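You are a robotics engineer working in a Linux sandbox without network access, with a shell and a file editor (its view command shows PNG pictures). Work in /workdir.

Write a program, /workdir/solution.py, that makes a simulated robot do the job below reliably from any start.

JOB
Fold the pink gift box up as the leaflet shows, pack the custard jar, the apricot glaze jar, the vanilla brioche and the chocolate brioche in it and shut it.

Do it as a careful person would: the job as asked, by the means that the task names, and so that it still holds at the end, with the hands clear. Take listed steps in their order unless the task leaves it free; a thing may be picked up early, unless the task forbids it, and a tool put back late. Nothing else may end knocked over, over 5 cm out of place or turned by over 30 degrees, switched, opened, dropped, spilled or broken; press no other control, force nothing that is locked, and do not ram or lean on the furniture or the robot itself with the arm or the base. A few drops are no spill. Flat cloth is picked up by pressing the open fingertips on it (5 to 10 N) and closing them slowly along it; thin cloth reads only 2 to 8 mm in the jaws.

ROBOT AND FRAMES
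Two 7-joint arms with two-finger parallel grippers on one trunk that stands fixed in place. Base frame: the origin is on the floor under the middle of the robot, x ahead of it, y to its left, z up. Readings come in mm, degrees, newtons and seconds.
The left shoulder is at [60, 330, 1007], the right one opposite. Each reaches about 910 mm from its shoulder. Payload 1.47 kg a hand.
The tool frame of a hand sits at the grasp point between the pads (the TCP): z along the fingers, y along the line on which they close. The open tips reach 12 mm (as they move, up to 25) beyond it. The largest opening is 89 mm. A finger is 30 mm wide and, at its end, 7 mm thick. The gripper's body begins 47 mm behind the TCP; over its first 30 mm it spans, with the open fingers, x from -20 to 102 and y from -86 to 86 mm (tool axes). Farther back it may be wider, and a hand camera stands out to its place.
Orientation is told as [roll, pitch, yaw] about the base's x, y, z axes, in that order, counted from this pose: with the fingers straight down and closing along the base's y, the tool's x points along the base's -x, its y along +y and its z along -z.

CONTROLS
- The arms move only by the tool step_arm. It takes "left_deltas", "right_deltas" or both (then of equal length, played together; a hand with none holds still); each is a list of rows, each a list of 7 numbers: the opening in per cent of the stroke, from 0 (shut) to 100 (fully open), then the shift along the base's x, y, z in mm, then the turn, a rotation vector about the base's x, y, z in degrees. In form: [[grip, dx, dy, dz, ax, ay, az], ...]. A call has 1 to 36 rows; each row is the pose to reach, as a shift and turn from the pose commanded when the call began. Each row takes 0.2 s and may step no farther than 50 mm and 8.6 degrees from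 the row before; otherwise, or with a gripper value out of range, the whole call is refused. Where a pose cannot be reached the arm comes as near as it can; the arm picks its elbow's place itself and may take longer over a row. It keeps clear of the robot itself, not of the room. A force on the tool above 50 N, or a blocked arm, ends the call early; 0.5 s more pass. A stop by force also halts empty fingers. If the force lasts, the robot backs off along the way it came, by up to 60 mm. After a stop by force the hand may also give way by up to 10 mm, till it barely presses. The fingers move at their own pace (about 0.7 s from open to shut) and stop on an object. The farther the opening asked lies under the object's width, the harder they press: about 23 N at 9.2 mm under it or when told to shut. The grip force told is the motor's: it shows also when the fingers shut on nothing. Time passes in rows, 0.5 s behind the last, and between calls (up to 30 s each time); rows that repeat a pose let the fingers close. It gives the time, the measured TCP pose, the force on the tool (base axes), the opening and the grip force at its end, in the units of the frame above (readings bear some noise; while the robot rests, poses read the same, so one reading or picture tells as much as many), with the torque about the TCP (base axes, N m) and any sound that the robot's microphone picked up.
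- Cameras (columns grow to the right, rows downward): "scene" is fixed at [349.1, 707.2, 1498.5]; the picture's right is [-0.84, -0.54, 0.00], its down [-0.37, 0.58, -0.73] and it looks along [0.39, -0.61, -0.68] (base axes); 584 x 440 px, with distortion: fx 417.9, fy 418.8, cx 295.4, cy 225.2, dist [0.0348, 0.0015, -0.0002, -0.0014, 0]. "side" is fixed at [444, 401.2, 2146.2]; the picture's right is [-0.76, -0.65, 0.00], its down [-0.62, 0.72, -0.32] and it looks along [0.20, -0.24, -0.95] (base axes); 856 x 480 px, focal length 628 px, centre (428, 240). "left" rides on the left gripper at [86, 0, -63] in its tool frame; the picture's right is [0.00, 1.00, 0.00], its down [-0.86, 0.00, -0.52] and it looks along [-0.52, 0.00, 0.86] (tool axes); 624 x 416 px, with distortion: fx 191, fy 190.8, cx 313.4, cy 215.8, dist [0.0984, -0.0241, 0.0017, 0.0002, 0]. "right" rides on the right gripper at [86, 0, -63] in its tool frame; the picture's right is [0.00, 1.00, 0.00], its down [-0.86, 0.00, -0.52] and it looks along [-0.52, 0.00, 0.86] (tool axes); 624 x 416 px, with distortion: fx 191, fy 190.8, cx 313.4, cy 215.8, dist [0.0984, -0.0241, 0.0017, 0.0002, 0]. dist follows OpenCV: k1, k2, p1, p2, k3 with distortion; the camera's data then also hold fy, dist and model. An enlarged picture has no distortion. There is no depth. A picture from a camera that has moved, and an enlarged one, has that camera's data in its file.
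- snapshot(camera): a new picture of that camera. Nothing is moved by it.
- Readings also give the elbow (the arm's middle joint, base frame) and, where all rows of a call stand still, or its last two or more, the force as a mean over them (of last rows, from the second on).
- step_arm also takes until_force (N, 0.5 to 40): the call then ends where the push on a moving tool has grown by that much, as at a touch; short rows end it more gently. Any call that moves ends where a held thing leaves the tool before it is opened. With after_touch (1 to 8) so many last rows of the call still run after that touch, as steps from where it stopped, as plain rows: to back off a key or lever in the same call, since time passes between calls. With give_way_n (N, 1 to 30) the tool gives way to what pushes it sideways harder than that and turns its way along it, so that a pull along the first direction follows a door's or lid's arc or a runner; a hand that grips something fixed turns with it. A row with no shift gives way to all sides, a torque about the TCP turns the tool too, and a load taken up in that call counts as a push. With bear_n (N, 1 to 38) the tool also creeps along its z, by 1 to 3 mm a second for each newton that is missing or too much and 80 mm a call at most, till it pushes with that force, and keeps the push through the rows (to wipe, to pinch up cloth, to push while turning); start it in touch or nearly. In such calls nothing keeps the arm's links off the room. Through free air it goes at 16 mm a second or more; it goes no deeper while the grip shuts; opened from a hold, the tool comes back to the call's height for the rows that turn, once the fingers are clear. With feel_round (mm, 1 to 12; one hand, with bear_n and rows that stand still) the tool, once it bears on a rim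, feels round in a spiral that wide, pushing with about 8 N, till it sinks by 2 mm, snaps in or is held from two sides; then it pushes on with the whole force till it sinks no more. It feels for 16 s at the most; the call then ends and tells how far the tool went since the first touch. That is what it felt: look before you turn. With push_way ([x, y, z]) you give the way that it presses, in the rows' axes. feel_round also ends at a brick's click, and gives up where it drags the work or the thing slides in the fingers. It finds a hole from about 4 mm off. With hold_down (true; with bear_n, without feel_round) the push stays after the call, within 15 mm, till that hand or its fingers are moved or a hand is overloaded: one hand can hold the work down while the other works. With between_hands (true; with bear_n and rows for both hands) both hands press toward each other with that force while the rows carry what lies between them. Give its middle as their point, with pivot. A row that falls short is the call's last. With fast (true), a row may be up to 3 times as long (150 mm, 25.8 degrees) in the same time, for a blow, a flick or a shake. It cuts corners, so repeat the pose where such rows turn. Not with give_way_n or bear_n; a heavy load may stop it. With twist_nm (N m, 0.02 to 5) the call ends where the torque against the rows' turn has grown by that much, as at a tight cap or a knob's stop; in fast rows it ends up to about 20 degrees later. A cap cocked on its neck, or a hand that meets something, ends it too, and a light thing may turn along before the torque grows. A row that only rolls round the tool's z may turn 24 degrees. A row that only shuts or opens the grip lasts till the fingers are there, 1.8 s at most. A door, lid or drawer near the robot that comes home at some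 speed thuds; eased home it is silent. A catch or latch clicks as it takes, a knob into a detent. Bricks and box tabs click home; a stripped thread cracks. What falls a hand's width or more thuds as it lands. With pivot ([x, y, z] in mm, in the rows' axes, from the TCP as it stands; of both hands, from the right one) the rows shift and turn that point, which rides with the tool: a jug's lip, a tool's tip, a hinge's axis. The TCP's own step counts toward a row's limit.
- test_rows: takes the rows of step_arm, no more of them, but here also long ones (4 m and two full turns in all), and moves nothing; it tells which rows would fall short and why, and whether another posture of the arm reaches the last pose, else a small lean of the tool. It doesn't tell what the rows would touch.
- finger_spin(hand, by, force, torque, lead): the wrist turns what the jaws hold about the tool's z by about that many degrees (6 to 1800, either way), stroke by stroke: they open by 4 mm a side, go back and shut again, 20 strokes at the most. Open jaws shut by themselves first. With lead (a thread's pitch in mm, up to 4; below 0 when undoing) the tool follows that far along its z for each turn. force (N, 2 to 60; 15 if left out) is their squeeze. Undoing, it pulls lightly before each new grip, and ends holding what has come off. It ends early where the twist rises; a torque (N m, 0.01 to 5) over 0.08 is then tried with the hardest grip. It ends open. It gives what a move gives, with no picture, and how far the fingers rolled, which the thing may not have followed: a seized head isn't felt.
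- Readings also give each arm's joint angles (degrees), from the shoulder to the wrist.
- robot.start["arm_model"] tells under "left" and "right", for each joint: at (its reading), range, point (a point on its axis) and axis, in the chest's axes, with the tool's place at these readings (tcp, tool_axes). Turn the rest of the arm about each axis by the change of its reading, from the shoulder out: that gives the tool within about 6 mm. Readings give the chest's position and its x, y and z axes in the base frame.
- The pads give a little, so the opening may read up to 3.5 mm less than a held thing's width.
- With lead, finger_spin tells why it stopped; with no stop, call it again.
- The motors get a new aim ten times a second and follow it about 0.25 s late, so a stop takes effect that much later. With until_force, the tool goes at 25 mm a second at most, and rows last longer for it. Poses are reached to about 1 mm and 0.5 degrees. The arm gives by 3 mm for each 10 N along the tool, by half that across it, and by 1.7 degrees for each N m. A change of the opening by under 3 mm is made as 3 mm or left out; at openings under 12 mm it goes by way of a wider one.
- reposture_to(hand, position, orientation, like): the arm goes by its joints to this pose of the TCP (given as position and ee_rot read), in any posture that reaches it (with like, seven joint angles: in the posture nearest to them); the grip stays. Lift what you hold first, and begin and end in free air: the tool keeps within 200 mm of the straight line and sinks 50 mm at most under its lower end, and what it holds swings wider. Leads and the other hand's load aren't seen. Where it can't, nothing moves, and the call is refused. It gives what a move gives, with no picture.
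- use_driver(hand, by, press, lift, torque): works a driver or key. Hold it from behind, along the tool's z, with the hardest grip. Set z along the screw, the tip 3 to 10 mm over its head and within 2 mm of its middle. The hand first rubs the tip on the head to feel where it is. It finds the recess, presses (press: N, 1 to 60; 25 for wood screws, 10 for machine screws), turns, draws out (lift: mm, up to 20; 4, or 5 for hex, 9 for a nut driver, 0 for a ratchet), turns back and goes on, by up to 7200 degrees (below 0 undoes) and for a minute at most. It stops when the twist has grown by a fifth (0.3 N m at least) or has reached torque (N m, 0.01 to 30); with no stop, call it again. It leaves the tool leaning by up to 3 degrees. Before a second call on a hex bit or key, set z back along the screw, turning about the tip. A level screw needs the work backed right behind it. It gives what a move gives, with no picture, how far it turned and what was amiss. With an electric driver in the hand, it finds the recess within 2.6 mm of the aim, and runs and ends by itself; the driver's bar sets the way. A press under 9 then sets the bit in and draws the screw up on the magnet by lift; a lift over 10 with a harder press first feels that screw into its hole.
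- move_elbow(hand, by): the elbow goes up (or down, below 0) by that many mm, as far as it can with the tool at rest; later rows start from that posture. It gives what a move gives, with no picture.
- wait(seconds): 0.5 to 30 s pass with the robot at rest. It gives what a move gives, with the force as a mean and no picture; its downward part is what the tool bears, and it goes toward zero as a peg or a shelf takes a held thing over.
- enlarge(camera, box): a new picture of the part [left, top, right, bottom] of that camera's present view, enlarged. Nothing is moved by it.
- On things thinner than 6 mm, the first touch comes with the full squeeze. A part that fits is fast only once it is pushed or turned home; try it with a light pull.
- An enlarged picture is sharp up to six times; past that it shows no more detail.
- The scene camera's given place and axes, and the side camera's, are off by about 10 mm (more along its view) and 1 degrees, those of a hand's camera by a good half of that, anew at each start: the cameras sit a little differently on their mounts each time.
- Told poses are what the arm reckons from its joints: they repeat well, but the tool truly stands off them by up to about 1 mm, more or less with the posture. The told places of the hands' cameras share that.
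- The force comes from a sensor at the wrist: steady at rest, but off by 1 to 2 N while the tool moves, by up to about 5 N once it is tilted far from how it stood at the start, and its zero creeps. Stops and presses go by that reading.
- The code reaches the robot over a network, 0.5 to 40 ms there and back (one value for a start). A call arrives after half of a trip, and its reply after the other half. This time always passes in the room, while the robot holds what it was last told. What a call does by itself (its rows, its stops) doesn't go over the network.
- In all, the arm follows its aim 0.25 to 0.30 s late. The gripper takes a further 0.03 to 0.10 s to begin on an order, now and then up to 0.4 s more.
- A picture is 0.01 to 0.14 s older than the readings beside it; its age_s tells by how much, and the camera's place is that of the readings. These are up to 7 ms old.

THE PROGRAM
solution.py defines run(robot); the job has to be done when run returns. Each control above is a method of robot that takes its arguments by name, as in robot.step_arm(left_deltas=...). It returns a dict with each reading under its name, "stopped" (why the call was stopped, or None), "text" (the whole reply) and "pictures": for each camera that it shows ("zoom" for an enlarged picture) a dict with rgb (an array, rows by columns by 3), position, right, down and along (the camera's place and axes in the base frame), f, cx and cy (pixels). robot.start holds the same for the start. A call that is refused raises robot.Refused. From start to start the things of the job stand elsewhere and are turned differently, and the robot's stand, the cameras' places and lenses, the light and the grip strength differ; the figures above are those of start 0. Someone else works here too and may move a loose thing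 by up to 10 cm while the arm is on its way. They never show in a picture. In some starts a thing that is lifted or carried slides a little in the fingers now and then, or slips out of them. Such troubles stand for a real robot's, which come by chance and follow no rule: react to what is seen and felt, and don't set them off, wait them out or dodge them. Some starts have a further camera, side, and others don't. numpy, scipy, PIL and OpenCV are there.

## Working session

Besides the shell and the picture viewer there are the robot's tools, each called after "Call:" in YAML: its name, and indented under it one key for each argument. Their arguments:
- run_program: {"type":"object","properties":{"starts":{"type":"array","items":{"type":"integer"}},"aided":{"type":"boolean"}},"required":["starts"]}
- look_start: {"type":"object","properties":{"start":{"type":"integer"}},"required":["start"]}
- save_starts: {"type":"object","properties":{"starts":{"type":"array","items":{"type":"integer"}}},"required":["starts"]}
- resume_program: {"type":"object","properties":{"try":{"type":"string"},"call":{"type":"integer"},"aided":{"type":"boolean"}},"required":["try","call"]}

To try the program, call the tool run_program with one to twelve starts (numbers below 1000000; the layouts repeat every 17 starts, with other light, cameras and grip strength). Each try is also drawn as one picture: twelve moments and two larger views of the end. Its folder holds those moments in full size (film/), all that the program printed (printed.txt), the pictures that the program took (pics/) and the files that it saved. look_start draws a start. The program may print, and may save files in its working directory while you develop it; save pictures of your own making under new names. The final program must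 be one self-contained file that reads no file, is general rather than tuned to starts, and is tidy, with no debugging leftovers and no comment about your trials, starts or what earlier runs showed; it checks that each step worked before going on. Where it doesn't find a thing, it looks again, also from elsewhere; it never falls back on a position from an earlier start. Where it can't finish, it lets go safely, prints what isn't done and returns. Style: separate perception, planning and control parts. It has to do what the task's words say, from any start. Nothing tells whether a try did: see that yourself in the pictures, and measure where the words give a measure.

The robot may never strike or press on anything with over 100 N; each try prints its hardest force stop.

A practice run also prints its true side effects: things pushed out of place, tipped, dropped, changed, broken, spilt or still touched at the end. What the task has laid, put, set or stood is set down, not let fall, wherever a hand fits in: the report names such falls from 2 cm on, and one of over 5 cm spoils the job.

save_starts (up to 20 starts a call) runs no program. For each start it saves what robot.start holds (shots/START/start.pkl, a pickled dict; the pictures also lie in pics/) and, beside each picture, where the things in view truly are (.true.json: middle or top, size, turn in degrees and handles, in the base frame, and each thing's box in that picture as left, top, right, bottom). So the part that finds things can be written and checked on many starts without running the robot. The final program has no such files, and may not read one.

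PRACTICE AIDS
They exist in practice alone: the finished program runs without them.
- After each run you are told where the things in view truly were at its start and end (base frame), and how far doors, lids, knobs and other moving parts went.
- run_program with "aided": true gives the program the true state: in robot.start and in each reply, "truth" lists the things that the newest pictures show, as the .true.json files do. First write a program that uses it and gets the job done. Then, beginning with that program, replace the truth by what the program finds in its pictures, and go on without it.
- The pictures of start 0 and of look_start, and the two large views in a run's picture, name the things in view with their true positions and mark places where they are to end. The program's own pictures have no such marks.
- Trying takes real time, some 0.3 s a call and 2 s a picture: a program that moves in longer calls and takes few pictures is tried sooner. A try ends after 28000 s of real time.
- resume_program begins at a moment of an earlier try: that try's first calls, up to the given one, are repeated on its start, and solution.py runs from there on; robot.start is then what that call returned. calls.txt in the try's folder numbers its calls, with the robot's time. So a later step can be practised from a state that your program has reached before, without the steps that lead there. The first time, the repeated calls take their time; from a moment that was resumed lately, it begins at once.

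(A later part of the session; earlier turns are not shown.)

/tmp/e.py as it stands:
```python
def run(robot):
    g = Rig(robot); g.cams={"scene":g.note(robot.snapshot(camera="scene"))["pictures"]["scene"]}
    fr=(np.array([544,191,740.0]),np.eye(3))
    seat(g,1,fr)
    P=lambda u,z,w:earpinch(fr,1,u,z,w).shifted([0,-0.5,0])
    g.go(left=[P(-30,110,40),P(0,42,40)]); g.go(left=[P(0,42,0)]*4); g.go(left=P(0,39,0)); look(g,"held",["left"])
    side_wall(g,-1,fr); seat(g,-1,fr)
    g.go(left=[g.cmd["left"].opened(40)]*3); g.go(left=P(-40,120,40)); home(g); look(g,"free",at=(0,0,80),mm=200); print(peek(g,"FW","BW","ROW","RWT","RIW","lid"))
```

```bash
cd /workdir; wc -l src/*.py /tmp/e.py; cat src/exp_lib.py
```

```text
  127 src/exp_lib.py
   87 src/geo.py
  208 src/steps.py
    8 /tmp/e.py
  430 total
import numpy as np, pickle
from scipy.spatial.transform import Rotation as Rot

R0 = np.diag([-1.0, 1.0, -1.0])
HANDS = ("left", "right")
def unit(v):
    v = np.asarray(v, float); return v / np.linalg.norm(v)
def rot(axis, deg): return Rot.from_rotvec(unit(axis) * np.radians(deg)).as_matrix()
def rotvec(R): return np.degrees(Rot.from_matrix(R).as_rotvec())
def from_rpy(rpy): return Rot.from_euler("xyz", rpy, degrees=True).as_matrix() @ R0
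def to_rpy(R): return Rot.from_matrix(R @ R0.T).as_euler("xyz", degrees=True)
def tip_len(w): return 55 * np.cos(np.arcsin((w / 2 - 9) / 55)) - 29.9
def axes(z, x):
    z = unit(z); x = np.asarray(x, float); x = unit(x - z * (x @ z)); return np.column_stack([x, np.cross(z, x), z])

class Pose:
    def __init__(s, p, R, w): s.p = np.array(p, float); s.R = np.array(R, float); s.w = float(w)
    def shifted(s, d): return Pose(s.p + np.asarray(d, float), s.R, s.w)
    def opened(s, w): return Pose(s.p, s.R, w)
    def turned(s, axis, deg, about):
        Q = rot(axis, deg); return Pose(about + Q @ (s.p - about), Q @ s.R, s.w)

def swing_spin(h, q):
    z = q.R[:, 2]; ax = np.cross([0, 0, -1.0], z); n = np.linalg.norm(ax)
    sw = ax / n * np.arctan2(n, -z[2]) if n > 1e-9 else np.zeros(3)
    T = Rot.from_rotvec(-sw).as_matrix() @ q.R @ R0.T
    psi = np.degrees(np.arctan2(T[1, 0], T[0, 0])); sg = 1 if h == "left" else -1
    wr = q.p - 150 * z
    az = np.degrees(np.arctan2(wr[1] - 330 * sg, wr[0] - 60))
    return np.array([np.degrees(sw[0]), np.degrees(sw[1]), az + sg * ((sg * (psi - az)) % 360)])
def from_swing_spin(v): return Rot.from_rotvec(np.radians([v[0], v[1], 0])).as_matrix() @ rot([0, 0, 1], v[2]) @ R0

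class Rig:
    def __init__(s, robot):
        s.robot = robot; s.r = robot.start; s.cmd = {}; s.truth = {}
        s.note(robot.start)
        for h in HANDS: s.sync(h, True)
    def note(s, r):
        if "left_position" in r: s.r = r
        for t in r.get("truth") or []: s.truth[t["name"].replace("pink gift box", "").strip() or "box"] = t
        s.fresh = [t["name"].replace("pink gift box", "").strip() or "box" for t in r.get("truth") or []]
        return r
    def meas(s, h): return Pose(s.r[h + "_position"], from_rpy(s.r[h + "_ee_rot"]), s.r[h + "_opening"])
    def sync(s, h, w=False):
        m = s.meas(h)
        if not w: m.w = s.cmd[h].w
        s.cmd[h] = m
    def force(s, h): return np.array(s.r[h + "_wrist_force"])
    def rows(s, h, poses):
        c = s.cmd[h]
        return [[float(np.clip(q.w / 0.889, 0, 100))] + [float(a) for a in q.p - c.p] + [float(a) for a in rotvec(q.R @ c.R.T)] for q in poses]
    def dense(s, paths, mm, deg):
        n = max(len(p) for p in paths.values()); out = {h: [] for h in paths}
        for i in range(n):
            seg = {h: (s.cmd[h] if i == 0 else p[min(i - 1, len(p) - 1)], p[min(i, len(p) - 1)]) for h, p in paths.items()}
            st = {h: (swing_spin(h, a), swing_spin(h, b)) for h, (a, b) in seg.items()}
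            k = max(1, max(int(np.ceil(max(np.linalg.norm(b.p - a.p) / mm, np.linalg.norm(st[h][1] - st[h][0]) / deg * 1.1) - 1e-9)) for h, (a, b) in seg.items()))
            for h, (a, b) in seg.items():
                for j in range(1, k + 1):
                    t = j / k; R = from_swing_spin(st[h][0] + t * (st[h][1] - st[h][0]))
                    ta, tb = a.p + a.R[:, 2] * 20, b.p + b.R[:, 2] * 20
                    out[h].append(Pose(ta + t * (tb - ta) - R[:, 2] * 20, R, b.w))
        return out
    def go(s, mm=35, deg=8, say=None, opts={}, **paths):
        paths = {h: (p if isinstance(p, list) else [p]) for h, p in paths.items()}
        d = s.dense(paths, mm, deg); n = len(next(iter(d.values()))); i = 0
        while i < n:
            j = min(n, i + 20)
            r = s.note(s.robot.step_arm(**{h + "_deltas": s.rows(h, q[i:j]) for h, q in d.items()}, **opts))
            for h, q in d.items(): s.cmd[h] = q[j - 1]
            extra = [l for l in r["text"].split("\n") if not l.startswith(("left_", "right_", "chest", "time", "left joints", "right joints"))]
            extra = [l for l in extra if "changed by as much" not in l]
            if extra: print("   !", " | ".join(extra)[:300])
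            if "out of reach" in r["text"]: raise RuntimeError("out of reach")
            if r["stopped"]:
                for h in d: s.sync(h)
                break
            i = j
        if say: s.report(say, list(paths))
        return r
    def report(s, say, hands=HANDS):
        Q = s.frame()[1]; f = lambda v: ",".join(f"{a:.1f}" for a in Q.T @ v)
        o = f"{say} #{s.robot._n}"
        for h in HANDS:
            m = s.meas(h)
            o += f" {h[0]}F({f(s.force(h))})"
            if h in hands and np.linalg.norm(m.p - s.cmd[h].p) > 1.5: o += f" e({f(m.p - s.cmd[h].p)})"
            if h in hands and abs(m.w - s.cmd[h].w) > 0.5: o += f" w{m.w:.1f} g{s.r[h+'_gripper_force']}"
        print(o, s.angles())
    def angles(s, only=None):
        ab = lambda n: "".join(w[0] for w in n.split()).upper() if n not in ("lid",) else "lid"
        b = s.truth["box"]
        return "| %d,%d,%d y%d t%d " % (*b["centre"], b["yaw"], b["tilt"]) + " ".join(f"{ab(n)}={s.truth[n]['now']:.0f}" for n in sorted(s.fresh) if "now" in s.truth[n] and (abs(s.truth[n]['now']) > 1.5))
    def zoom(s, cam, point, mm):
        c = (s.robot.start.get("pictures") or {}).get(cam) or s.cams[cam]
        d = np.asarray(point) - c["position"]; z = d @ c["along"]
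        x = c["cx"] + c["f"] * (d @ c["right"]) / z; y = c["cy"] + c["f"] * (d @ c["down"]) / z; r = c["f"] * mm / z
        H, W = c["rgb"].shape[:2]
        return s.note(s.robot.enlarge(camera=cam, box=[int(max(0, x - r)), int(max(0, y - r)), int(min(W, x + r)), int(min(H, y + r))]))
    def frame(s):
        b = s.truth["box"]; Q = rot([0, 0, 1], b["yaw"] + 90); o = np.array([b["centre"][0], b["centre"][1], 740.0])
        return o, Q

def hand(fr, tip, z, x, w=0, off=(0, 0)):
    """pose with the fingertips' middle (plus tool x,y offset) at tip; all in box frame"""
    o, Q = fr; R = Q @ axes(z, x)
    return Pose(o + Q @ np.asarray(tip, float) - R @ np.array([off[0], off[1], tip_len(w)]), R, w)
def lean(d, deg):
    """tool z that points down and by deg toward horizontal direction d"""
    a = np.radians(deg); d = unit([d[0], d[1], 0]); return d * np.sin(a) + np.array([0, 0, -np.cos(a)])

def touch(g,h,d,f=3,mm=2):
    return g.go(**{h:g.cmd[h].shifted(d)},mm=mm,opts=dict(until_force=f))
def W(fr,p): return fr[0]+fr[1]@np.array(p,float)
def tipof(g,h,fr):
    m=g.meas(h); return np.round(fr[1].T@(m.p+m.R[:,2]*tip_len(m.w)-fr[0]),1)
cos=lambda a: np.cos(np.radians(a)); sin=lambda a: np.sin(np.radians(a))
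UP=np.array([0,0,1.0])
def straddle(fr,H,d,xdir,a_in,z_in,tilt,w,side=0):
    """inner finger's pad tip at a_in inside hinge point H (outward direction d), tool tilted so the outer finger rises"""
    d=np.array([d[0],d[1],0.0]); y=d*cos(tilt)+UP*sin(tilt); z=-UP*cos(tilt)+d*sin(tilt)
    Pi=np.array([H[0],H[1],0.0])-d*a_in+UP*z_in
    return hand(fr,Pi+y*w/2,z,xdir,w)
def pinch(fr,H,d,xdir,ang,r,w,off=0):
    """jaws round a panel hinged at H standing at ang; fingertips r from the hinge"""
    d=np.array([d[0],d[1],0.0]); e=d*cos(ang)+UP*sin(ang); n=-d*sin(ang)+UP*cos(ang)
    return hand(fr,np.array([H[0],H[1],1.5])+e*r+n*off,-e,xdir,w)
```

```bash
cd /workdir; cat src/steps.py; echo ------; cat /tmp/e.py
```

```text
EDGE=460
def look(g,say,hands=[],at=(60,0,30),mm=300):
    g.zoom("scene",W(g.frame(),at),mm); g.report(say,hands)
def drag(g,target,yaw=0):
    fr=g.frame(); to=(np.array([target[0],target[1],740.0]),rot([0,0,1],yaw))
    P=lambda f,z:hand(f,[0,140,z],[0,0,-1],[0,-1,0],85)
    g.go(left=[P(fr,120),P(fr,15)]); g.go(left=P(fr,-3),mm=4,say="press")
    g.go(left=P(to,-3),mm=10,deg=3,say="drag"); g.go(left=P(to,15)); g.go(left=P(to,15)); g.go(left=P(to,150))
    look(g,"dragged")
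TIP=np.array([(sx*x,sy*y,z) for x,y,z in ((12,6,0),(16,6,-4),(8,11,-5),(16,6,-25),(8,11,-25)) for sx in (1,-1) for sy in (1,-1)],float)
def against(fr,point,n,z,x):
    "closed fingertips touching the plane through point from its -n side"
    R=axes(z,x); n=unit(n); P=TIP@R.T; d=P@n
    k=np.exp((d-d.max())/3)*(TIP[:,2]>-6); c=k@P/k.sum()
    return hand(fr,np.asarray(point,float)-c-n*(d.max()-c@n),z,x)
def lidpush(fr,a,elev,az,v,r):
    "fingertip behind the lid at polar angle a"
    e=np.array([cos(a),0,sin(a)]); n=np.array([-sin(a),0,cos(a)])
    back=np.array([cos(elev)*sin(az),cos(elev)*cos(az),sin(elev)])
    return against(fr,np.array([64,v,1.5])+e*r-n*1.5,n,-back,[0,-1,1])
def holder(fr,u,v,z,az=0,l=52,cam=1):
    d=np.array([cos(az),sin(az),0]); return hand(fr,[u,v,z+6*sin(l)],lean(d,l),np.cross(UP,d)*cam)
KB=[(20,22,-8,112,135),(40,22,0,116,133),(60,22,10,120,133),(90,30,18,120,135),(105,50,38,116,135),(118,70,60,85,110),(128,82,80,65,62),(140,90,80,60,58),(175,90,80,60,58)]
def keyB(fr,a): return lidpush(fr,*[np.interp(a,[k[0] for k in KB],[k[i] for k in KB]) for i in range(5)])
def back_wall(g):
    fr=g.frame(); ue=EDGE-fr[0][0]; lev=ue+116
    S=lambda a,dz=0:hand(fr,[ue-lev*cos(a)-3*sin(a)-6,-35,3*cos(a)-lev*sin(a)+dz],[0,0,-1],[0,1,0])
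    L=keyB(fr,20); out=fr[1]@np.array([0,65,0.0])
    g.go(left=[L.shifted(out+[0,0,100]),L.shifted(out)],right=[S(0,100),S(0,12)])
    joints(g)
    g.go(right=[S(0),S(13,-1),S(26,-1.5)],mm=3); look(g,"seesaw",["right"])
    g.go(left=L,mm=15,say="under")
    g.go(right=[S(13),S(0,10)],mm=4); g.go(right=S(0,90)); look(g,"rests")
    fr=g.frame()
    H=lambda z:holder(fr,-28,-5,z,az=25)
    g.go(right=[H(90),H(30)]); g.go(right=H(-8),mm=5); look(g,"hold",["right"]); joints(g)
    arc=lambda a,b:[keyB(fr,x) for x in np.linspace(a,b,int(abs(b-a)/4)+2)]
    for a,b in ((20,70),(70,120),(120,145),(145,168),(168,140),(140,115),(115,95),(95,75)):
        g.go(left=arc(a,b),mm=15); look(g,f"a{b}",["left"])
    joints(g)
    g.go(left=[g.cmd["left"].shifted([0,80,20]),g.cmd["left"].shifted([-50,150,150])],right=[H(15),H(80).shifted([-40,-60,60])]); look(g,"done")
def joints(g):
    print("    ",*[(h[0],[round(a) for a in g.r[h+"_joint angles"]],round(g.r[h+"_elbow"][2])) for h in HANDS])
def home(g,hands=HANDS,reset=True):
    P={h:Pose([400,380*(1 if h=="left" else -1),1080],axes([0,0,-1],[1,0,0]),0) for h in hands}
    g.go(mm=45,**P)
    for h in hands if reset else []:
        g.note(g.robot.reposture_to(hand=h,position=P[h].p.tolist(),orientation=[0,0,180],like=[-8,-20,0,120,0,80,0])); g.cmd[h]=P[h]
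def sidehold(fr,u,v,z,s=1,l=48,az=10):
    "closed fingers on the base, leaning in from side s, camera toward the lid"
    return against(fr,[u,v*s,z],[0,0,-1],lean([sin(az),-s*cos(az)],l),[1,0,0])
def keyF(fr,a,v=40,az=35,l=55):
    r=np.interp(a,[0,45],[52,55]); e=np.array([-cos(a),0,sin(a)]); n=np.array([sin(a),0,cos(a)])
    return against(fr,np.array([-64,v,1.5])+e*r-n*1.5,n,lean([cos(az),sin(az)],l),np.cross(lean([cos(az),sin(az)],l),[0,1,0]))
def front_wall(g,top=146):
    fr=g.frame(); H=lambda u,z:sidehold(fr,u,88,z)
    arc=lambda a,b:[keyF(fr,x) for x in np.linspace(a,b,int(abs(b-a)/4)+2)]
    S=keyF(fr,-10); out=fr[1]@np.array([-45,0,0.0])
    g.go(left=[H(0,150).shifted([-30,60,0]),H(0,15)],right=[S.shifted(out+[0,0,150]),S.shifted(out)]); joints(g)
    g.go(left=H(0,-5),right=S,mm=8); look(g,"hold",["left"])
    g.go(right=arc(-10,110),mm=15); look(g,"a110",["right"])
    g.go(right=arc(110,50),mm=15); look(g,"a50",["right"])
    if 1:
        g.go(right=arc(50,110),mm=15); g.note(g.robot.wait(seconds=30)); look(g,"held30",["right"])
        g.go(right=arc(110,50),mm=15); look(g,"a50",["right"])
        g.go(right=(arc(50,110)+arc(110,50))*3,mm=15); look(g,"cycled",["right"])
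    g.go(left=[H(0,12),H(35,12)]); g.go(left=H(35,-5),mm=5)
    for a,b in ((50,135),(135,top),(top,65)):
        g.go(right=arc(a,b),mm=15); look(g,f"a{b}",["right"])
    g.go(left=[H(35,15),H(20,60).shifted([0,60,60])],right=[g.cmd["right"].shifted([-30,-30,40]),g.cmd["right"].shifted([-30,-60,150])]); look(g,"done")
def earpush(fr,w,s,b,z,x,A=85,h=36,r=44):
    nw=np.array([-w*sin(A),0,cos(A)]); V=np.array([0,s,0.0])
    e=V*cos(b)+nw*sin(b); n=-V*sin(b)+nw*cos(b)
    return against(fr,np.array([w*(64+h*cos(A)),s*100,1.5+h*sin(A)])+r*e-1.5*n,n,z,x)
def attitude(s,l,az,roll):
    "leaning in from side s by l, turned toward the lid by az; roll 0 = camera on top, 90 = camera toward the lid"
    d=np.array([sin(az),-s*cos(az),0]); z=lean(d,l); return z,rot(z,-s*roll)@axes(z,d)[:,0]
def midhold(fr,s,z,u=0,v=35):
    return against(fr,[u,s*v,z],[0,0,-1],*attitude(s,15,0,180))
NAME={1:"left",-1:"right"}
def shift_box(g,s,x,y):
    h=NAME[s]; fr=g.frame(); d=np.array([x,y,740.0])-fr[0]
    g.go(**{h:[midhold(fr,s,160,v=0),midhold(fr,s,12,v=0)]}); g.go(**{h:midhold(fr,s,-1,v=0)},mm=5)
    g.go(**{h:g.cmd[h].shifted(d)},mm=10); g.go(**{h:g.cmd[h].shifted([0,0,14])},mm=10); look(g,"shifted")
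def ears(g,s,top=142,hold=10):
    h,o=NAME[s],NAME[-s]; fr=g.frame()
    if g.cmd[o].p[2]>850: g.go(**{o:midhold(fr,-s,160)})
    g.go(**{o:midhold(fr,-s,12)}); g.go(**{o:midhold(fr,-s,-4)},mm=5)
    for w,att,b0 in ((1,(55,0,90),-38),(-1,(40,-15,0),-20)):
        K=lambda b:earpush(fr,w,s,b,*attitude(s,*att)); arc=lambda a,b:[K(x) for x in np.linspace(a,b,int(abs(b-a)/8)+2)]
        out=fr[1]@np.array([0,s*50,0.0])
        g.go(**{h:[K(b0).shifted(out+[0,0,80]),K(b0).shifted(out),K(b0)]})
        for a,b in ((b0,45),(45,100),(100,top)): g.go(**{h:arc(a,b)},mm=12); look(g,f"ear{b}",[h],at=(0,s*100,40),mm=130)
        g.note(g.robot.wait(seconds=hold))
        g.go(**{h:arc(top,60)+[K(60).shifted(out+[0,0,40])]},mm=12); look(g,"back",[h],at=(0,s*100,40),mm=130)
    joints(g)
def sidepose(fr,s,point,m,t,w,fwd=28,u=-5):
    "inner fingertip against the card at point=(q,z), whose outward normal is m; tool tilted outward by t"
    back=np.array([-sin(fwd),s*cos(fwd)*sin(t),cos(fwd)*cos(t)]); y=np.array([0,s*cos(t),-sin(t)]); R=axes(-back,[1,0,0])
    F=np.array([(sx*x,yy,z) for x,yy,z in ((12,0,-1),(16,0,-4),(12,-6,0),(16,-6,-4),(8,-11,-5)) for sx in (1,-1)],float)
    P=F[:,:1]*R[:,0]+F[:,1:2]*y+F[:,2:]*R[:,2]; n=-np.array([0,s*m[0],m[1]]); d=P@n
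    k=np.exp((d-d.max())/3); c=k@P/k.sum(); c[0]=0
    return hand(fr,np.array([u,s*(103+point[0]),point[1]])-c-n*(d.max()-c@n)+y*w/2,-back,[1,0,0],w)
def keyLift(fr,s,a):
    r=np.interp(a,[0,90],[112,122]); m=(sin(a),-cos(a)); u=np.interp(a,[55,92],[-58,-5])
    drop=np.interp(a,[0,35],[14,0])
    return sidepose(fr,s,(r*cos(a)+(1.5+drop)*m[0],1.5+r*sin(a)+(1.5+drop)*m[1]),m,np.interp(a,[0,60],[52,62]),0,u=u)
ROLL=[(0,62,0,45),(15,62,35,45),(30,60,58,45),(60,42,60,45),(90,20,55,45),(120,7,48,45),(150,0,31,42),(170,0,17,38),(180,0,10,38)]
def keyRoll(fr,s,p):
    t,w,r=[np.interp(p,[k[0] for k in ROLL],[k[i] for k in ROLL]) for i in (1,2,3)]
    m=(cos(p),sin(p)); pt=(-7*sin(p/2)-r*sin(p)+1.5*m[0],73+7*cos(p/2)+r*cos(p)+1.5*m[1])
    return sidepose(fr,s,pt,m,t,w)
def side_wall(g,s):
    h,o=NAME[s],NAME[-s]; fr=g.frame(); L=lambda say:look(g,say,[h],at=(0,s*110,50),mm=120)
    g.go(**{o:midhold(fr,-s,12,v=30)}); g.go(**{o:midhold(fr,-s,-6,v=30)},mm=5)
    S=keyLift(fr,s,-5); out=fr[1]@np.array([-45,0,0.0])
    g.go(**{h:[S.shifted(out+[0,0,120]),S.shifted(out)]}); g.go(**{h:S},mm=15); joints(g)
    for a,b in ((-5,40),(40,90)): g.go(**{h:[keyLift(fr,s,x) for x in np.arange(a,b+1,5)]},mm=15); L(f"lift{b}")
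    for a,b in ((0,60),(60,90),(90,120),(120,150),(150,170),(170,180)): g.go(**{h:[keyRoll(fr,s,x) for x in np.arange(a,b+1,5)]},mm=8); L(f"roll{b}")
    g.go(**{h:[g.cmd[h].opened(6)]*3}); L("squeeze")
    g.go(**{h:[g.cmd[h].opened(30)]*3}); L("open"); joints(g)
    g.go(**{h:g.cmd[h].shifted([-40,0,90])}); L("up")
def pinchF(fr,s,A,w,v=45,h=38,l=35,dz=0):
    e=np.array([-cos(A),0,sin(A)]); V=np.array([0,s,0.0]); back=e*cos(l)+V*sin(l)
    q=hand(fr,np.array([-64,s*v,1.5+dz])+e*h,-back,e*sin(l)-V*cos(l),0); return q.opened(w)
def grab_front(g,s,A):
    h=NAME[s]; fr=g.frame(); P=pinchF(fr,s,A,45)
    g.go(**{h:[P.shifted([0,0,110]),pinchF(fr,s,A,45,h=95),P]}); g.go(**{h:[P.opened(0)]*4}); look(g,"pinched",[h],at=(0,0,40),mm=170)
    g.go(**{h:[pinchF(fr,s,a,0) for a in np.linspace(A,92,6)]},mm=8); look(g,"upright",[h],at=(0,0,40),mm=170)
    return fr
def keyLift(fr,s,a):
    r=np.interp(a,[10,90],[125,120]); m=(sin(a),-cos(a))
    return sidepose(fr,s,(r*cos(a)+1.5*m[0],1.5+r*sin(a)+1.5*m[1]),m,np.interp(a,[10,60],[60,62]),0,fwd=np.interp(a,[10,80],[10,28]))
def side_wall(g,s,fr):
    h,o=NAME[s],NAME[-s]; L=lambda say:look(g,say,[h],at=(0,s*110,50),mm=120)
    H=pinchF(fr,-s,92,0); T=H.turned(fr[1][:,0],8*s,W(fr,[0,-s*103,0]))
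    S=keyLift(fr,s,10); out=fr[1]@np.array([0,s*45,0.0])
    g.go(**{h:[S.shifted(out+[0,0,120]),S.shifted(out)]}); g.go(**{o:T},deg=3); L("tilted")
    g.go(**{h:S},mm=15); g.go(**{o:[H,pinchF(fr,-s,92,0,dz=-4)]},deg=3); joints(g); L("under")
    for a,b in ((10,50),(50,90)): g.go(**{h:[keyLift(fr,s,x) for x in np.arange(a,b+1,5)]},mm=15); L(f"lift{b}")
    for a,b in ((0,60),(60,90),(90,120),(120,150),(150,170),(170,180)):
        g.go(**{h:[keyRoll(fr,s,x) for x in np.arange(a,b+1,5)]},mm=8); L(f"roll{b}")
        if np.linalg.norm(g.force(h))>20: break
    g.go(**{h:[g.cmd[h].opened(6)]*3}); L("squeeze")
    g.go(**{h:[g.cmd[h].opened(30)]*3}); L("open"); joints(g)
    g.go(**{h:g.cmd[h].shifted([-40,0,90])}); L("up")
def fold_ears(g,s,fr,A,top=142,hold=5):
    h=NAME[s]
    for w,att,b0 in ((1,(55,0,90),-40),(-1,(55,15,90),-20)):
        K=lambda b:earpush(fr,w,s,b,*attitude(s,*att),A=A[w]); arc=lambda a,b:[K(x) for x in np.linspace(a,b,int(abs(b-a)/8)+2)]
        out=fr[1]@np.array([0,s*50,0.0])
        g.go(**{h:[K(b0).shifted(out+[0,0,80]),K(b0).shifted(out),K(b0)]})
        for a,b in ((b0,70),(70,top)): g.go(**{h:arc(a,b)},mm=12); look(g,f"ear{b}",[h],at=(0,s*100,40),mm=130)
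        g.note(g.robot.wait(seconds=hold))
        g.go(**{h:arc(top,60)+[K(60).shifted(out+[0,0,40])]},mm=12); look(g,"back",[h],at=(0,s*100,40),mm=130)
def earpinch(fr,s,u,z,w,l=32): return hand(fr,[u,s*100,z],lean([1,0],l),[1,0,0],0).opened(w)
def grab_ears(g,s,fr):
    h=NAME[s]; L=lambda say:look(g,say,[h],at=(0,s*100,40),mm=130)
    g.go(**{h:[earpinch(fr,s,-40,130,45),earpinch(fr,s,11,44,45)]}); g.go(**{h:[g.cmd[h].opened(0)]*4}); L("ears pinched")
    g.go(**{h:earpinch(fr,s,8,34,0)},mm=3); L("half")
    g.go(**{h:earpinch(fr,s,5,24,0)},mm=3); L("slid")
def keyLift(fr,s,a):
    r=np.interp(a,[10,90],[127,120]); m=(sin(a),-cos(a))
    return sidepose(fr,s,(r*cos(a)+1.5*m[0],1.5+r*sin(a)+1.5*m[1]),m,np.interp(a,[10,50],[53,62]),0,fwd=np.interp(a,[10,80],[10,30]))
def side_wall(g,s,fr,press=0):
    h,o=NAME[s],NAME[-s]; L=lambda say:look(g,say,[h],at=(0,s*110,50),mm=120)
    H=g.cmd[o]; T=H.turned(fr[1][:,0],10*s,W(fr,[0,-s*103,0])).shifted([0,0,3])
    S=keyLift(fr,s,10); out=fr[1]@np.array([0,s*45,0.0])
    g.go(**{h:[S.shifted(out+[0,0,120]),S.shifted(out)]}); g.go(**{o:T},deg=3); L("tilted")
    g.go(**{h:S},mm=15); g.go(**{o:[H,H.shifted([0,0,-press])]},deg=3); joints(g); L("under")
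    g.go(**{h:[keyLift(fr,s,x) for x in np.arange(10,91,5)]},mm=15)
    for a,b in ((0,90),(90,150),(150,170),(170,180)):
        g.go(**{h:[keyRoll(fr,s,x) for x in np.arange(a,b+1,5)]},mm=8); L(f"roll{b}")
        if np.linalg.norm(g.force(h))>20: break
    g.go(**{h:[g.cmd[h].opened(4)]*3}); L("squeeze")
    g.go(**{h:[g.cmd[h].opened(30)]*3}); L("open"); joints(g)
    g.go(**{h:g.cmd[h].shifted([-40,0,90])}); L("up")
def peek(g,*names):
    got={}; ab=lambda n: "".join(w[0] for w in n.split()).upper() if n!="lid" else n
    for cam in ("right","left","side","scene"):
        try: g.note(g.robot.snapshot(camera=cam))
        except Exception: continue
        got.update({ab(n):g.truth[n]["now"] for n in g.fresh if "now" in g.truth[n]})
        if all(n in got for n in names): break
    return " ".join(f"{n}={got.get(n)}" for n in names)
ROLL=[(0,62,0,45,0),(15,62,35,45,0),(30,60,58,45,0),(60,42,60,45,0),(90,20,55,45,0),(120,7,48,45,0),(145,0,36,45,0),(160,0,25,45,3),(170,0,17,45,7),(180,0,9,45,11)]
def keyRoll(fr,s,p):
    t,w,r,dz=[np.interp(p,[k[0] for k in ROLL],[k[i] for k in ROLL]) for i in (1,2,3,4)]
    m=(cos(p),sin(p)); pt=(-7*sin(p/2)-r*sin(p)+1.5*m[0],73+7*cos(p/2)+r*cos(p)+1.5*m[1]+dz)
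    return sidepose(fr,s,pt,m,t,w)
ROLL=[(0,62,0,45,0),(15,62,35,45,0),(30,60,58,45,0),(60,42,60,45,0),(90,20,55,45,0),(120,0,50,47,0),(145,-15,44,48,0),(160,-15,33.5,48,0),(170,-15,26,48,3),(180,-15,18,48,6)]
def seat(g,s,fr):
    h=NAME[s]; P=lambda z:against(fr,[0,s*97.5,z],[0,0,-1],lean([1,0],28),[1,0,0])
    g.go(**{h:[P(110),P(80)]}); g.go(**{h:P(50)},mm=2,opts=dict(until_force=25)); look(g,"seat",[h],at=(0,s*100,50),mm=120); print(tipof(g,h,fr))
    g.go(**{h:P(110)})
def side_wall(g,s,fr):
    h,o=NAME[s],NAME[-s]; L=lambda say:look(g,say,[h],at=(0,s*110,50),mm=120)
    H=g.cmd[o]; T=H.turned(fr[1][:,0],10*s,W(fr,[0,-s*103,0])).shifted([0,0,3])
    S=keyLift(fr,s,10); out=fr[1]@np.array([0,s*45,0.0])
    g.go(**{h:[S.shifted(out+[0,0,120]),S.shifted(out)]}); g.go(**{o:T},deg=3); L("tilted")
    g.go(**{h:S},mm=15); g.go(**{o:H},deg=3); joints(g)
    g.go(**{h:[keyLift(fr,s,x) for x in np.arange(10,91,5)]},mm=15); L("lifted")
    for a,b in ((0,90),(90,160),(160,180)):
        g.go(**{h:[keyRoll(fr,s,x) for x in np.arange(a,b+1,5)]},mm=8); L(f"roll{b}")
    g.go(**{h:[g.cmd[h].opened(4)]*3}); L("squeeze")
    g.go(**{h:g.cmd[h].shifted([0,0,-7])},mm=2); L("down")
    g.go(**{h:[g.cmd[h].opened(40)]*3}); joints(g)
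    g.go(**{h:g.cmd[h].shifted([-40,0,90])}); L("up")
------
def run(robot):
    g = Rig(robot); g.cams={"scene":g.note(robot.snapshot(camera="scene"))["pictures"]["scene"]}
    fr=(np.array([544,191,740.0]),np.eye(3))
    seat(g,1,fr)
    P=lambda u,z,w:earpinch(fr,1,u,z,w).shifted([0,-0.5,0])
    g.go(left=[P(-30,110,40),P(0,42,40)]); g.go(left=[P(0,42,0)]*4); g.go(left=P(0,39,0)); look(g,"held",["left"])
    side_wall(g,-1,fr); seat(g,-1,fr)
    g.go(left=[g.cmd["left"].opened(40)]*3); g.go(left=P(-40,120,40)); home(g); look(g,"free",at=(0,0,80),mm=200); print(peek(g,"FW","BW","ROW","RWT","RIW","lid"))
```

```bash
cd /workdir; cat src/geo.py; cat sheet.py; ls runs | tail -5; tail -30 runs/035_start0/printed.txt; tail -5 runs/035_start0/calls.txt
```

```text
import numpy as np, pickle
from scipy.spatial import cKDTree
from exp_lib import *
EAR=[(66,100),(66,154),(70,158.5),(116,158.5),(129.5,134),(132,100)]
WING=[(136.5,92),(138,100),(143,112),(152,124),(168,139),(189,152.5),(229,152.5),(251,92)]
TUCK=[(258,87),(300,87),(311,84),(319,76),(322,65)]
def rect(a,b,c,d): return [(a,c),(b,c),(b,d),(a,d)]
PAN={'base':(None,None,None,rect(-64,64,-103,103)),
 'FW':('base',(-64,0),(-1,0),rect(-134,-64,-100,100)),'BW':('base',(64,0),(1,0),rect(64,134,-100,100)),
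 'lid':('BW',(134,0),(1,0),rect(134,258,-92,92)),'TF':('lid',(258,0),(1,0),TUCK+[(u,-v) for u,v in TUCK[::-1]])}
for n,s in (('L',1),('R',-1)):
    m=lambda P,k=1:[(k*u,s*v) for u,v in P]
    PAN[n+'FE']=('FW',(0,100*s),(0,s),m(EAR,-1)); PAN[n+'BE']=('BW',(0,100*s),(0,s),m(EAR))
    PAN[n+'LW']=('lid',(0,92*s),(0,s),m(WING)); PAN[n+'OW']=('base',(0,103*s),(0,s),m(rect(-64.5,64.5,103,174.5)))
    PAN[n+'WT']=(n+'OW',(0,174.5*s),(0,s),m(rect(-61,61,174.5,181.5))); PAN[n+'IW']=(n+'WT',(0,181.5*s),(0,s),m([(-60.5,181.5),(60.5,181.5),(58,250),(-58,250)]))
def frames(a):
    T={}
    for n,(par,h,d,_) in PAN.items():
        if par is None: T[n]=(np.eye(3),np.zeros(3)); continue
        Q=rot(np.cross([d[0],d[1],0],[0,0,1]),a.get(n,0)); H=np.array([h[0],h[1],1.5]); R,t=T[par]
        T[n]=(R@Q,R@(H-Q@H)+t)
    return T
def on(a,n,u,v,z=0):
    R,t=frames(a)[n]; return R@np.array([u,v,z],float)+t
def poly_dist(P,q):
    P=np.array(P,float); A=P; B=np.roll(P,-1,0); e=B-A
    w=q[:,None,:]-A; t=np.clip((w*e).sum(-1)/(e*e).sum(-1),0,1); d=np.linalg.norm(w-t[...,None]*e,axis=-1).min(1)
    c=e[:,0]*w[...,1]-e[:,1]*w[...,0]; ins=(c>=0).all(1)|(c<=0).all(1)
    return np.where(ins,0,d)
def panel_dist(a,pts):
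    out={}
    for n,(R,t) in frames(a).items():
        q=(pts-t)@R; out[n]=np.hypot(poly_dist(PAN[n][3],q[:,:2]),q[:,2]-1.5)-1.5
    return out
def slab(lo,hi,step=5):
    g=[np.linspace(a,b,max(2,int(np.ceil((b-a)/step))+1)) for a,b in zip(lo,hi)]; P=np.stack(np.meshgrid(*g,indexing='ij'),-1).reshape(-1,3)
    return P[((P==np.array(lo))|(P==np.array(hi))).any(1)]
def ring(z0,z1,f,step=7):
    return np.vstack([f(z) for z in np.arange(z0,z1-1e-6,-step)])
_cache={}
def hand_parts(w):
    w=round(w)
    if w in _cache: return _cache[w]
    T=tip_len(w); h=w/2; f=[]; k=[]
    for s in (1,-1):
        F=np.vstack([slab([-15.5,h,T-38],[15.5,h+6,T],3),slab([-8,h+6,T-40],[8,h+11,T-5],3)]); f.append(F*[1,s,1])
        def bar(a,b,r,x): return np.vstack([slab([-x,p[0]-r,p[1]-r],[x,p[0]+r,p[1]+r],6) for p in np.linspace(a,b,7)])
        K=np.vstack([bar((h+11,T-46),(h+26,T-61),5,13),bar((h+11,T-46),(20,-76),5,14),bar((h+26,T-61),(max(h+36,50),-72-(89-w)*0.15),5,8)]); k.append(K*[1,s,1])
    an=np.radians(np.arange(0,360,9)); 
    def body(z):
        t=(-47-z)/103; a=20+19*t; b=52-10*max(0,t-0.6)/0.4; e=0.5+0.5*t
        return np.column_stack([a*np.sign(np.cos(an))*abs(np.cos(an))**e,b*np.sign(np.sin(an))*abs(np.sin(an))**e,np.full(len(an),z)])
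    B=np.vstack([ring(-47,-150,body),slab([-18,-48,-48],[18,48,-47]),ring(-150,-290,lambda z:np.column_stack([44*np.cos(an),44*np.sin(an),np.full(len(an),z)]),10),slab([-54,-17,-112],[-28,17,-74])])
    C=np.vstack([slab([72,-15,-88],[108,15,-54])]+[slab(p-6,p+6,12) for p in np.linspace(np.array([85.,0,-78]),np.array([30.,0,-115]),8)])
    _cache[w]={'f+':f[0],'f-':f[1],'link':np.vstack(k),'body':B,'cam':C}; return _cache[w]
ID=(np.array([0,0,0.0]),np.eye(3))
def clear(q,a,lim=12):
    "q: pose in box frame (built with fr=ID). lists near pairs"
    out=[]
    for part,P in hand_parts(q.w).items():
        X=P@q.R.T+q.p
        for n,d in panel_dist(a,X).items():
            if d.min()<lim: out.append(f"{part}/{n}:{d.min():.0f}")
        if X[:,2].min()<lim-3 and part[0]!='f': out.append(f"{part}/table:{X[:,2].min():.0f}")
    return " ".join(out)
def cloud(q): return np.vstack(list(hand_parts(q.w).values()))@q.R.T+q.p
def hands_gap(a,b): return cKDTree(cloud(a)).query(cloud(b))[0].min()
AM=pickle.load(open('/workdir/shots/0/start.pkl','rb'))['arm_model']
def fk(h,q):
    m=AM[h]; R=np.eye(3); t=np.zeros(3); pts=[]; ax=[]
    for i in range(7):
        p=np.array(m['point'][i])+[0,0,1007]; pts.append(R@p+t); ax.append(R@unit(m['axis'][i]))
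        Q=rot(m['axis'][i],q[i]-m['at'][i]); t=R@(p-Q@p)+t; R=R@Q
    return R@(np.array(m['tcp'])+[0,0,1007])+t, R@np.array(m['tool_axes']).T, np.array(pts), np.array(ax)
def ik(h,pose,q0,n=80):
    q=np.array(q0,float); lo,hi=np.array(AM[h]['range']).T
    for _ in range(n):
        p,R,pts,ax=fk(h,q); e=np.r_[pose.p-p,np.radians(rotvec(pose.R@R.T))*200]
        if np.linalg.norm(e)<0.3: break
        J=np.vstack([np.cross(ax,p-pts).T,ax.T*200]); dq=np.degrees(J.T@np.linalg.solve(J@J.T+100*np.eye(6),e))
        q=np.clip(q+dq*min(1,10/abs(dq).max()),lo+1,hi-1)
    return q,np.linalg.norm(e)
def stretch(h,pose):
    "distance shoulder-wrist centre; max 645"
    z=pose.R[:,2]; d=pose.p-247*z-np.array([60,330 if h=='left' else -330,1007.]); a=d@z
    return np.hypot(a,np.linalg.norm(d-a*z)-76)
def place(q,x,y): return q.shifted([x,y,740])
import sys,glob,os
from PIL import Image, ImageDraw
# sheet.py run_glob cols width [pattern...]
d=sorted(glob.glob('runs/'+sys.argv[1]+'*'))[-1]; cols=int(sys.argv[2]); W=int(sys.argv[3])
fs=sorted(f for f in glob.glob(d+'/pics/*.png') if not os.path.basename(f).startswith('000'))
if len(sys.argv)>4:
    sel=eval(sys.argv[4]); fs=fs[sel] if isinstance(sel,slice) else [fs[i] for i in sel]
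H=int(W*0.72); rows=(len(fs)+cols-1)//cols
m=Image.new('RGB',(cols*W,rows*H))
for i,f in enumerate(fs):
    im=Image.open(f).convert('RGB'); s=min(W/im.width,H/im.height); im=im.resize((int(im.width*s),int(im.height*s)),Image.LANCZOS)
    im=im.point(lambda v:int(255*(v/255)**0.8))
    ImageDraw.Draw(im).text((3,3),os.path.basename(f)[:-4],fill=(255,255,0)); m.paste(im,((i%cols)*W,(i//cols)*H))
m.save('view/s.png'); print(len(fs))
031_start0
032_start0
033_start0
034_start0
035_start0
seat #5 lF(0.7,0.3,2.7) rF(0.0,0.2,0.2) | 546,191,741 y-90 t0 BW=89 FW=90 LBE=90 LFE=90 LIW=85 LLW=4 LOW=90 LWT=94 lid=-9 RFE=84
[13.5 97.4 80.7]
held #10 lF(-2.3,-0.4,8.3) e(-1.0,-0.1,1.9) w9.4 g22.9 rF(0.0,0.2,0.2) | 546,191,742 y-90 t0 BW=89 FW=90 LBE=90 LFE=90 LIW=86 LLW=4 LOW=90 LWT=94 RFE=84
tilted #13 lF(0.4,-0.5,0.5) rF(-0.1,0.1,-0.2) | 545,192,758 y-90 t9 BW=89 FW=90 LBE=90 LFE=90 LIW=86 LLW=4 LOW=90 LWT=94
     ('l', [80, 31, -64, 139, 110, 14, -79], 1245) ('r', [25, 31, -8, 123, 99, 48, -63], 1232)
lifted #17 lF(-0.8,0.4,5.5) rF(-0.3,-0.8,-0.4) | 547,191,742 y-90 t0 LBE=90 LFE=90 LIW=86 LOW=90 LWT=94 RFE=89 RIW=5 ROW=86 RWT=6
roll90 #19 lF(-1.0,0.2,5.3) rF(-0.3,0.2,1.7) e(-0.1,0.4,1.5) w55.6 g0.5 | 547,191,742 y-90 t0 LBE=90 LFE=90 LIW=86 LOW=90 LWT=94 RBE=90 RFE=90 RIW=13 ROW=90 RWT=73
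   ! right hand out of reach, approached as far as the arm can: row 5 (row 5: the arm would meet the other arm; short by 4.0 mm and 5.0 degrees)
Traceback (most recent call last):
  File "solution.py", line 342, in run
    side_wall(g,-1,fr); seat(g,-1,fr)
    ~~~~~~~~~^^^^^^^^^
  File "solution.py", line 331, in side_wall
    g.go(**{h:[keyRoll(fr,s,x) for x in np.arange(a,b+1,5)]},mm=8); L(f"roll{b}")
    ~~~~^^^^^^^^^^^^^^^^^^^^^^^^^^^^^^^^^^^^^^^^^^^^^^^^^^^^^^^^^^
  File "solution.py", line 74, in go
    if "out of reach" in r["text"]: raise RuntimeError("out of reach")
                                    ^^^^^^^^^^^^^^^^^^^^^^^^^^^^^^^^^^
RuntimeError: out of reach
279 594.5 s step_arm
280 594.5 s enlarge
281 598.8 s step_arm
282 598.8 s enlarge
283 600.4 s step_arm
```

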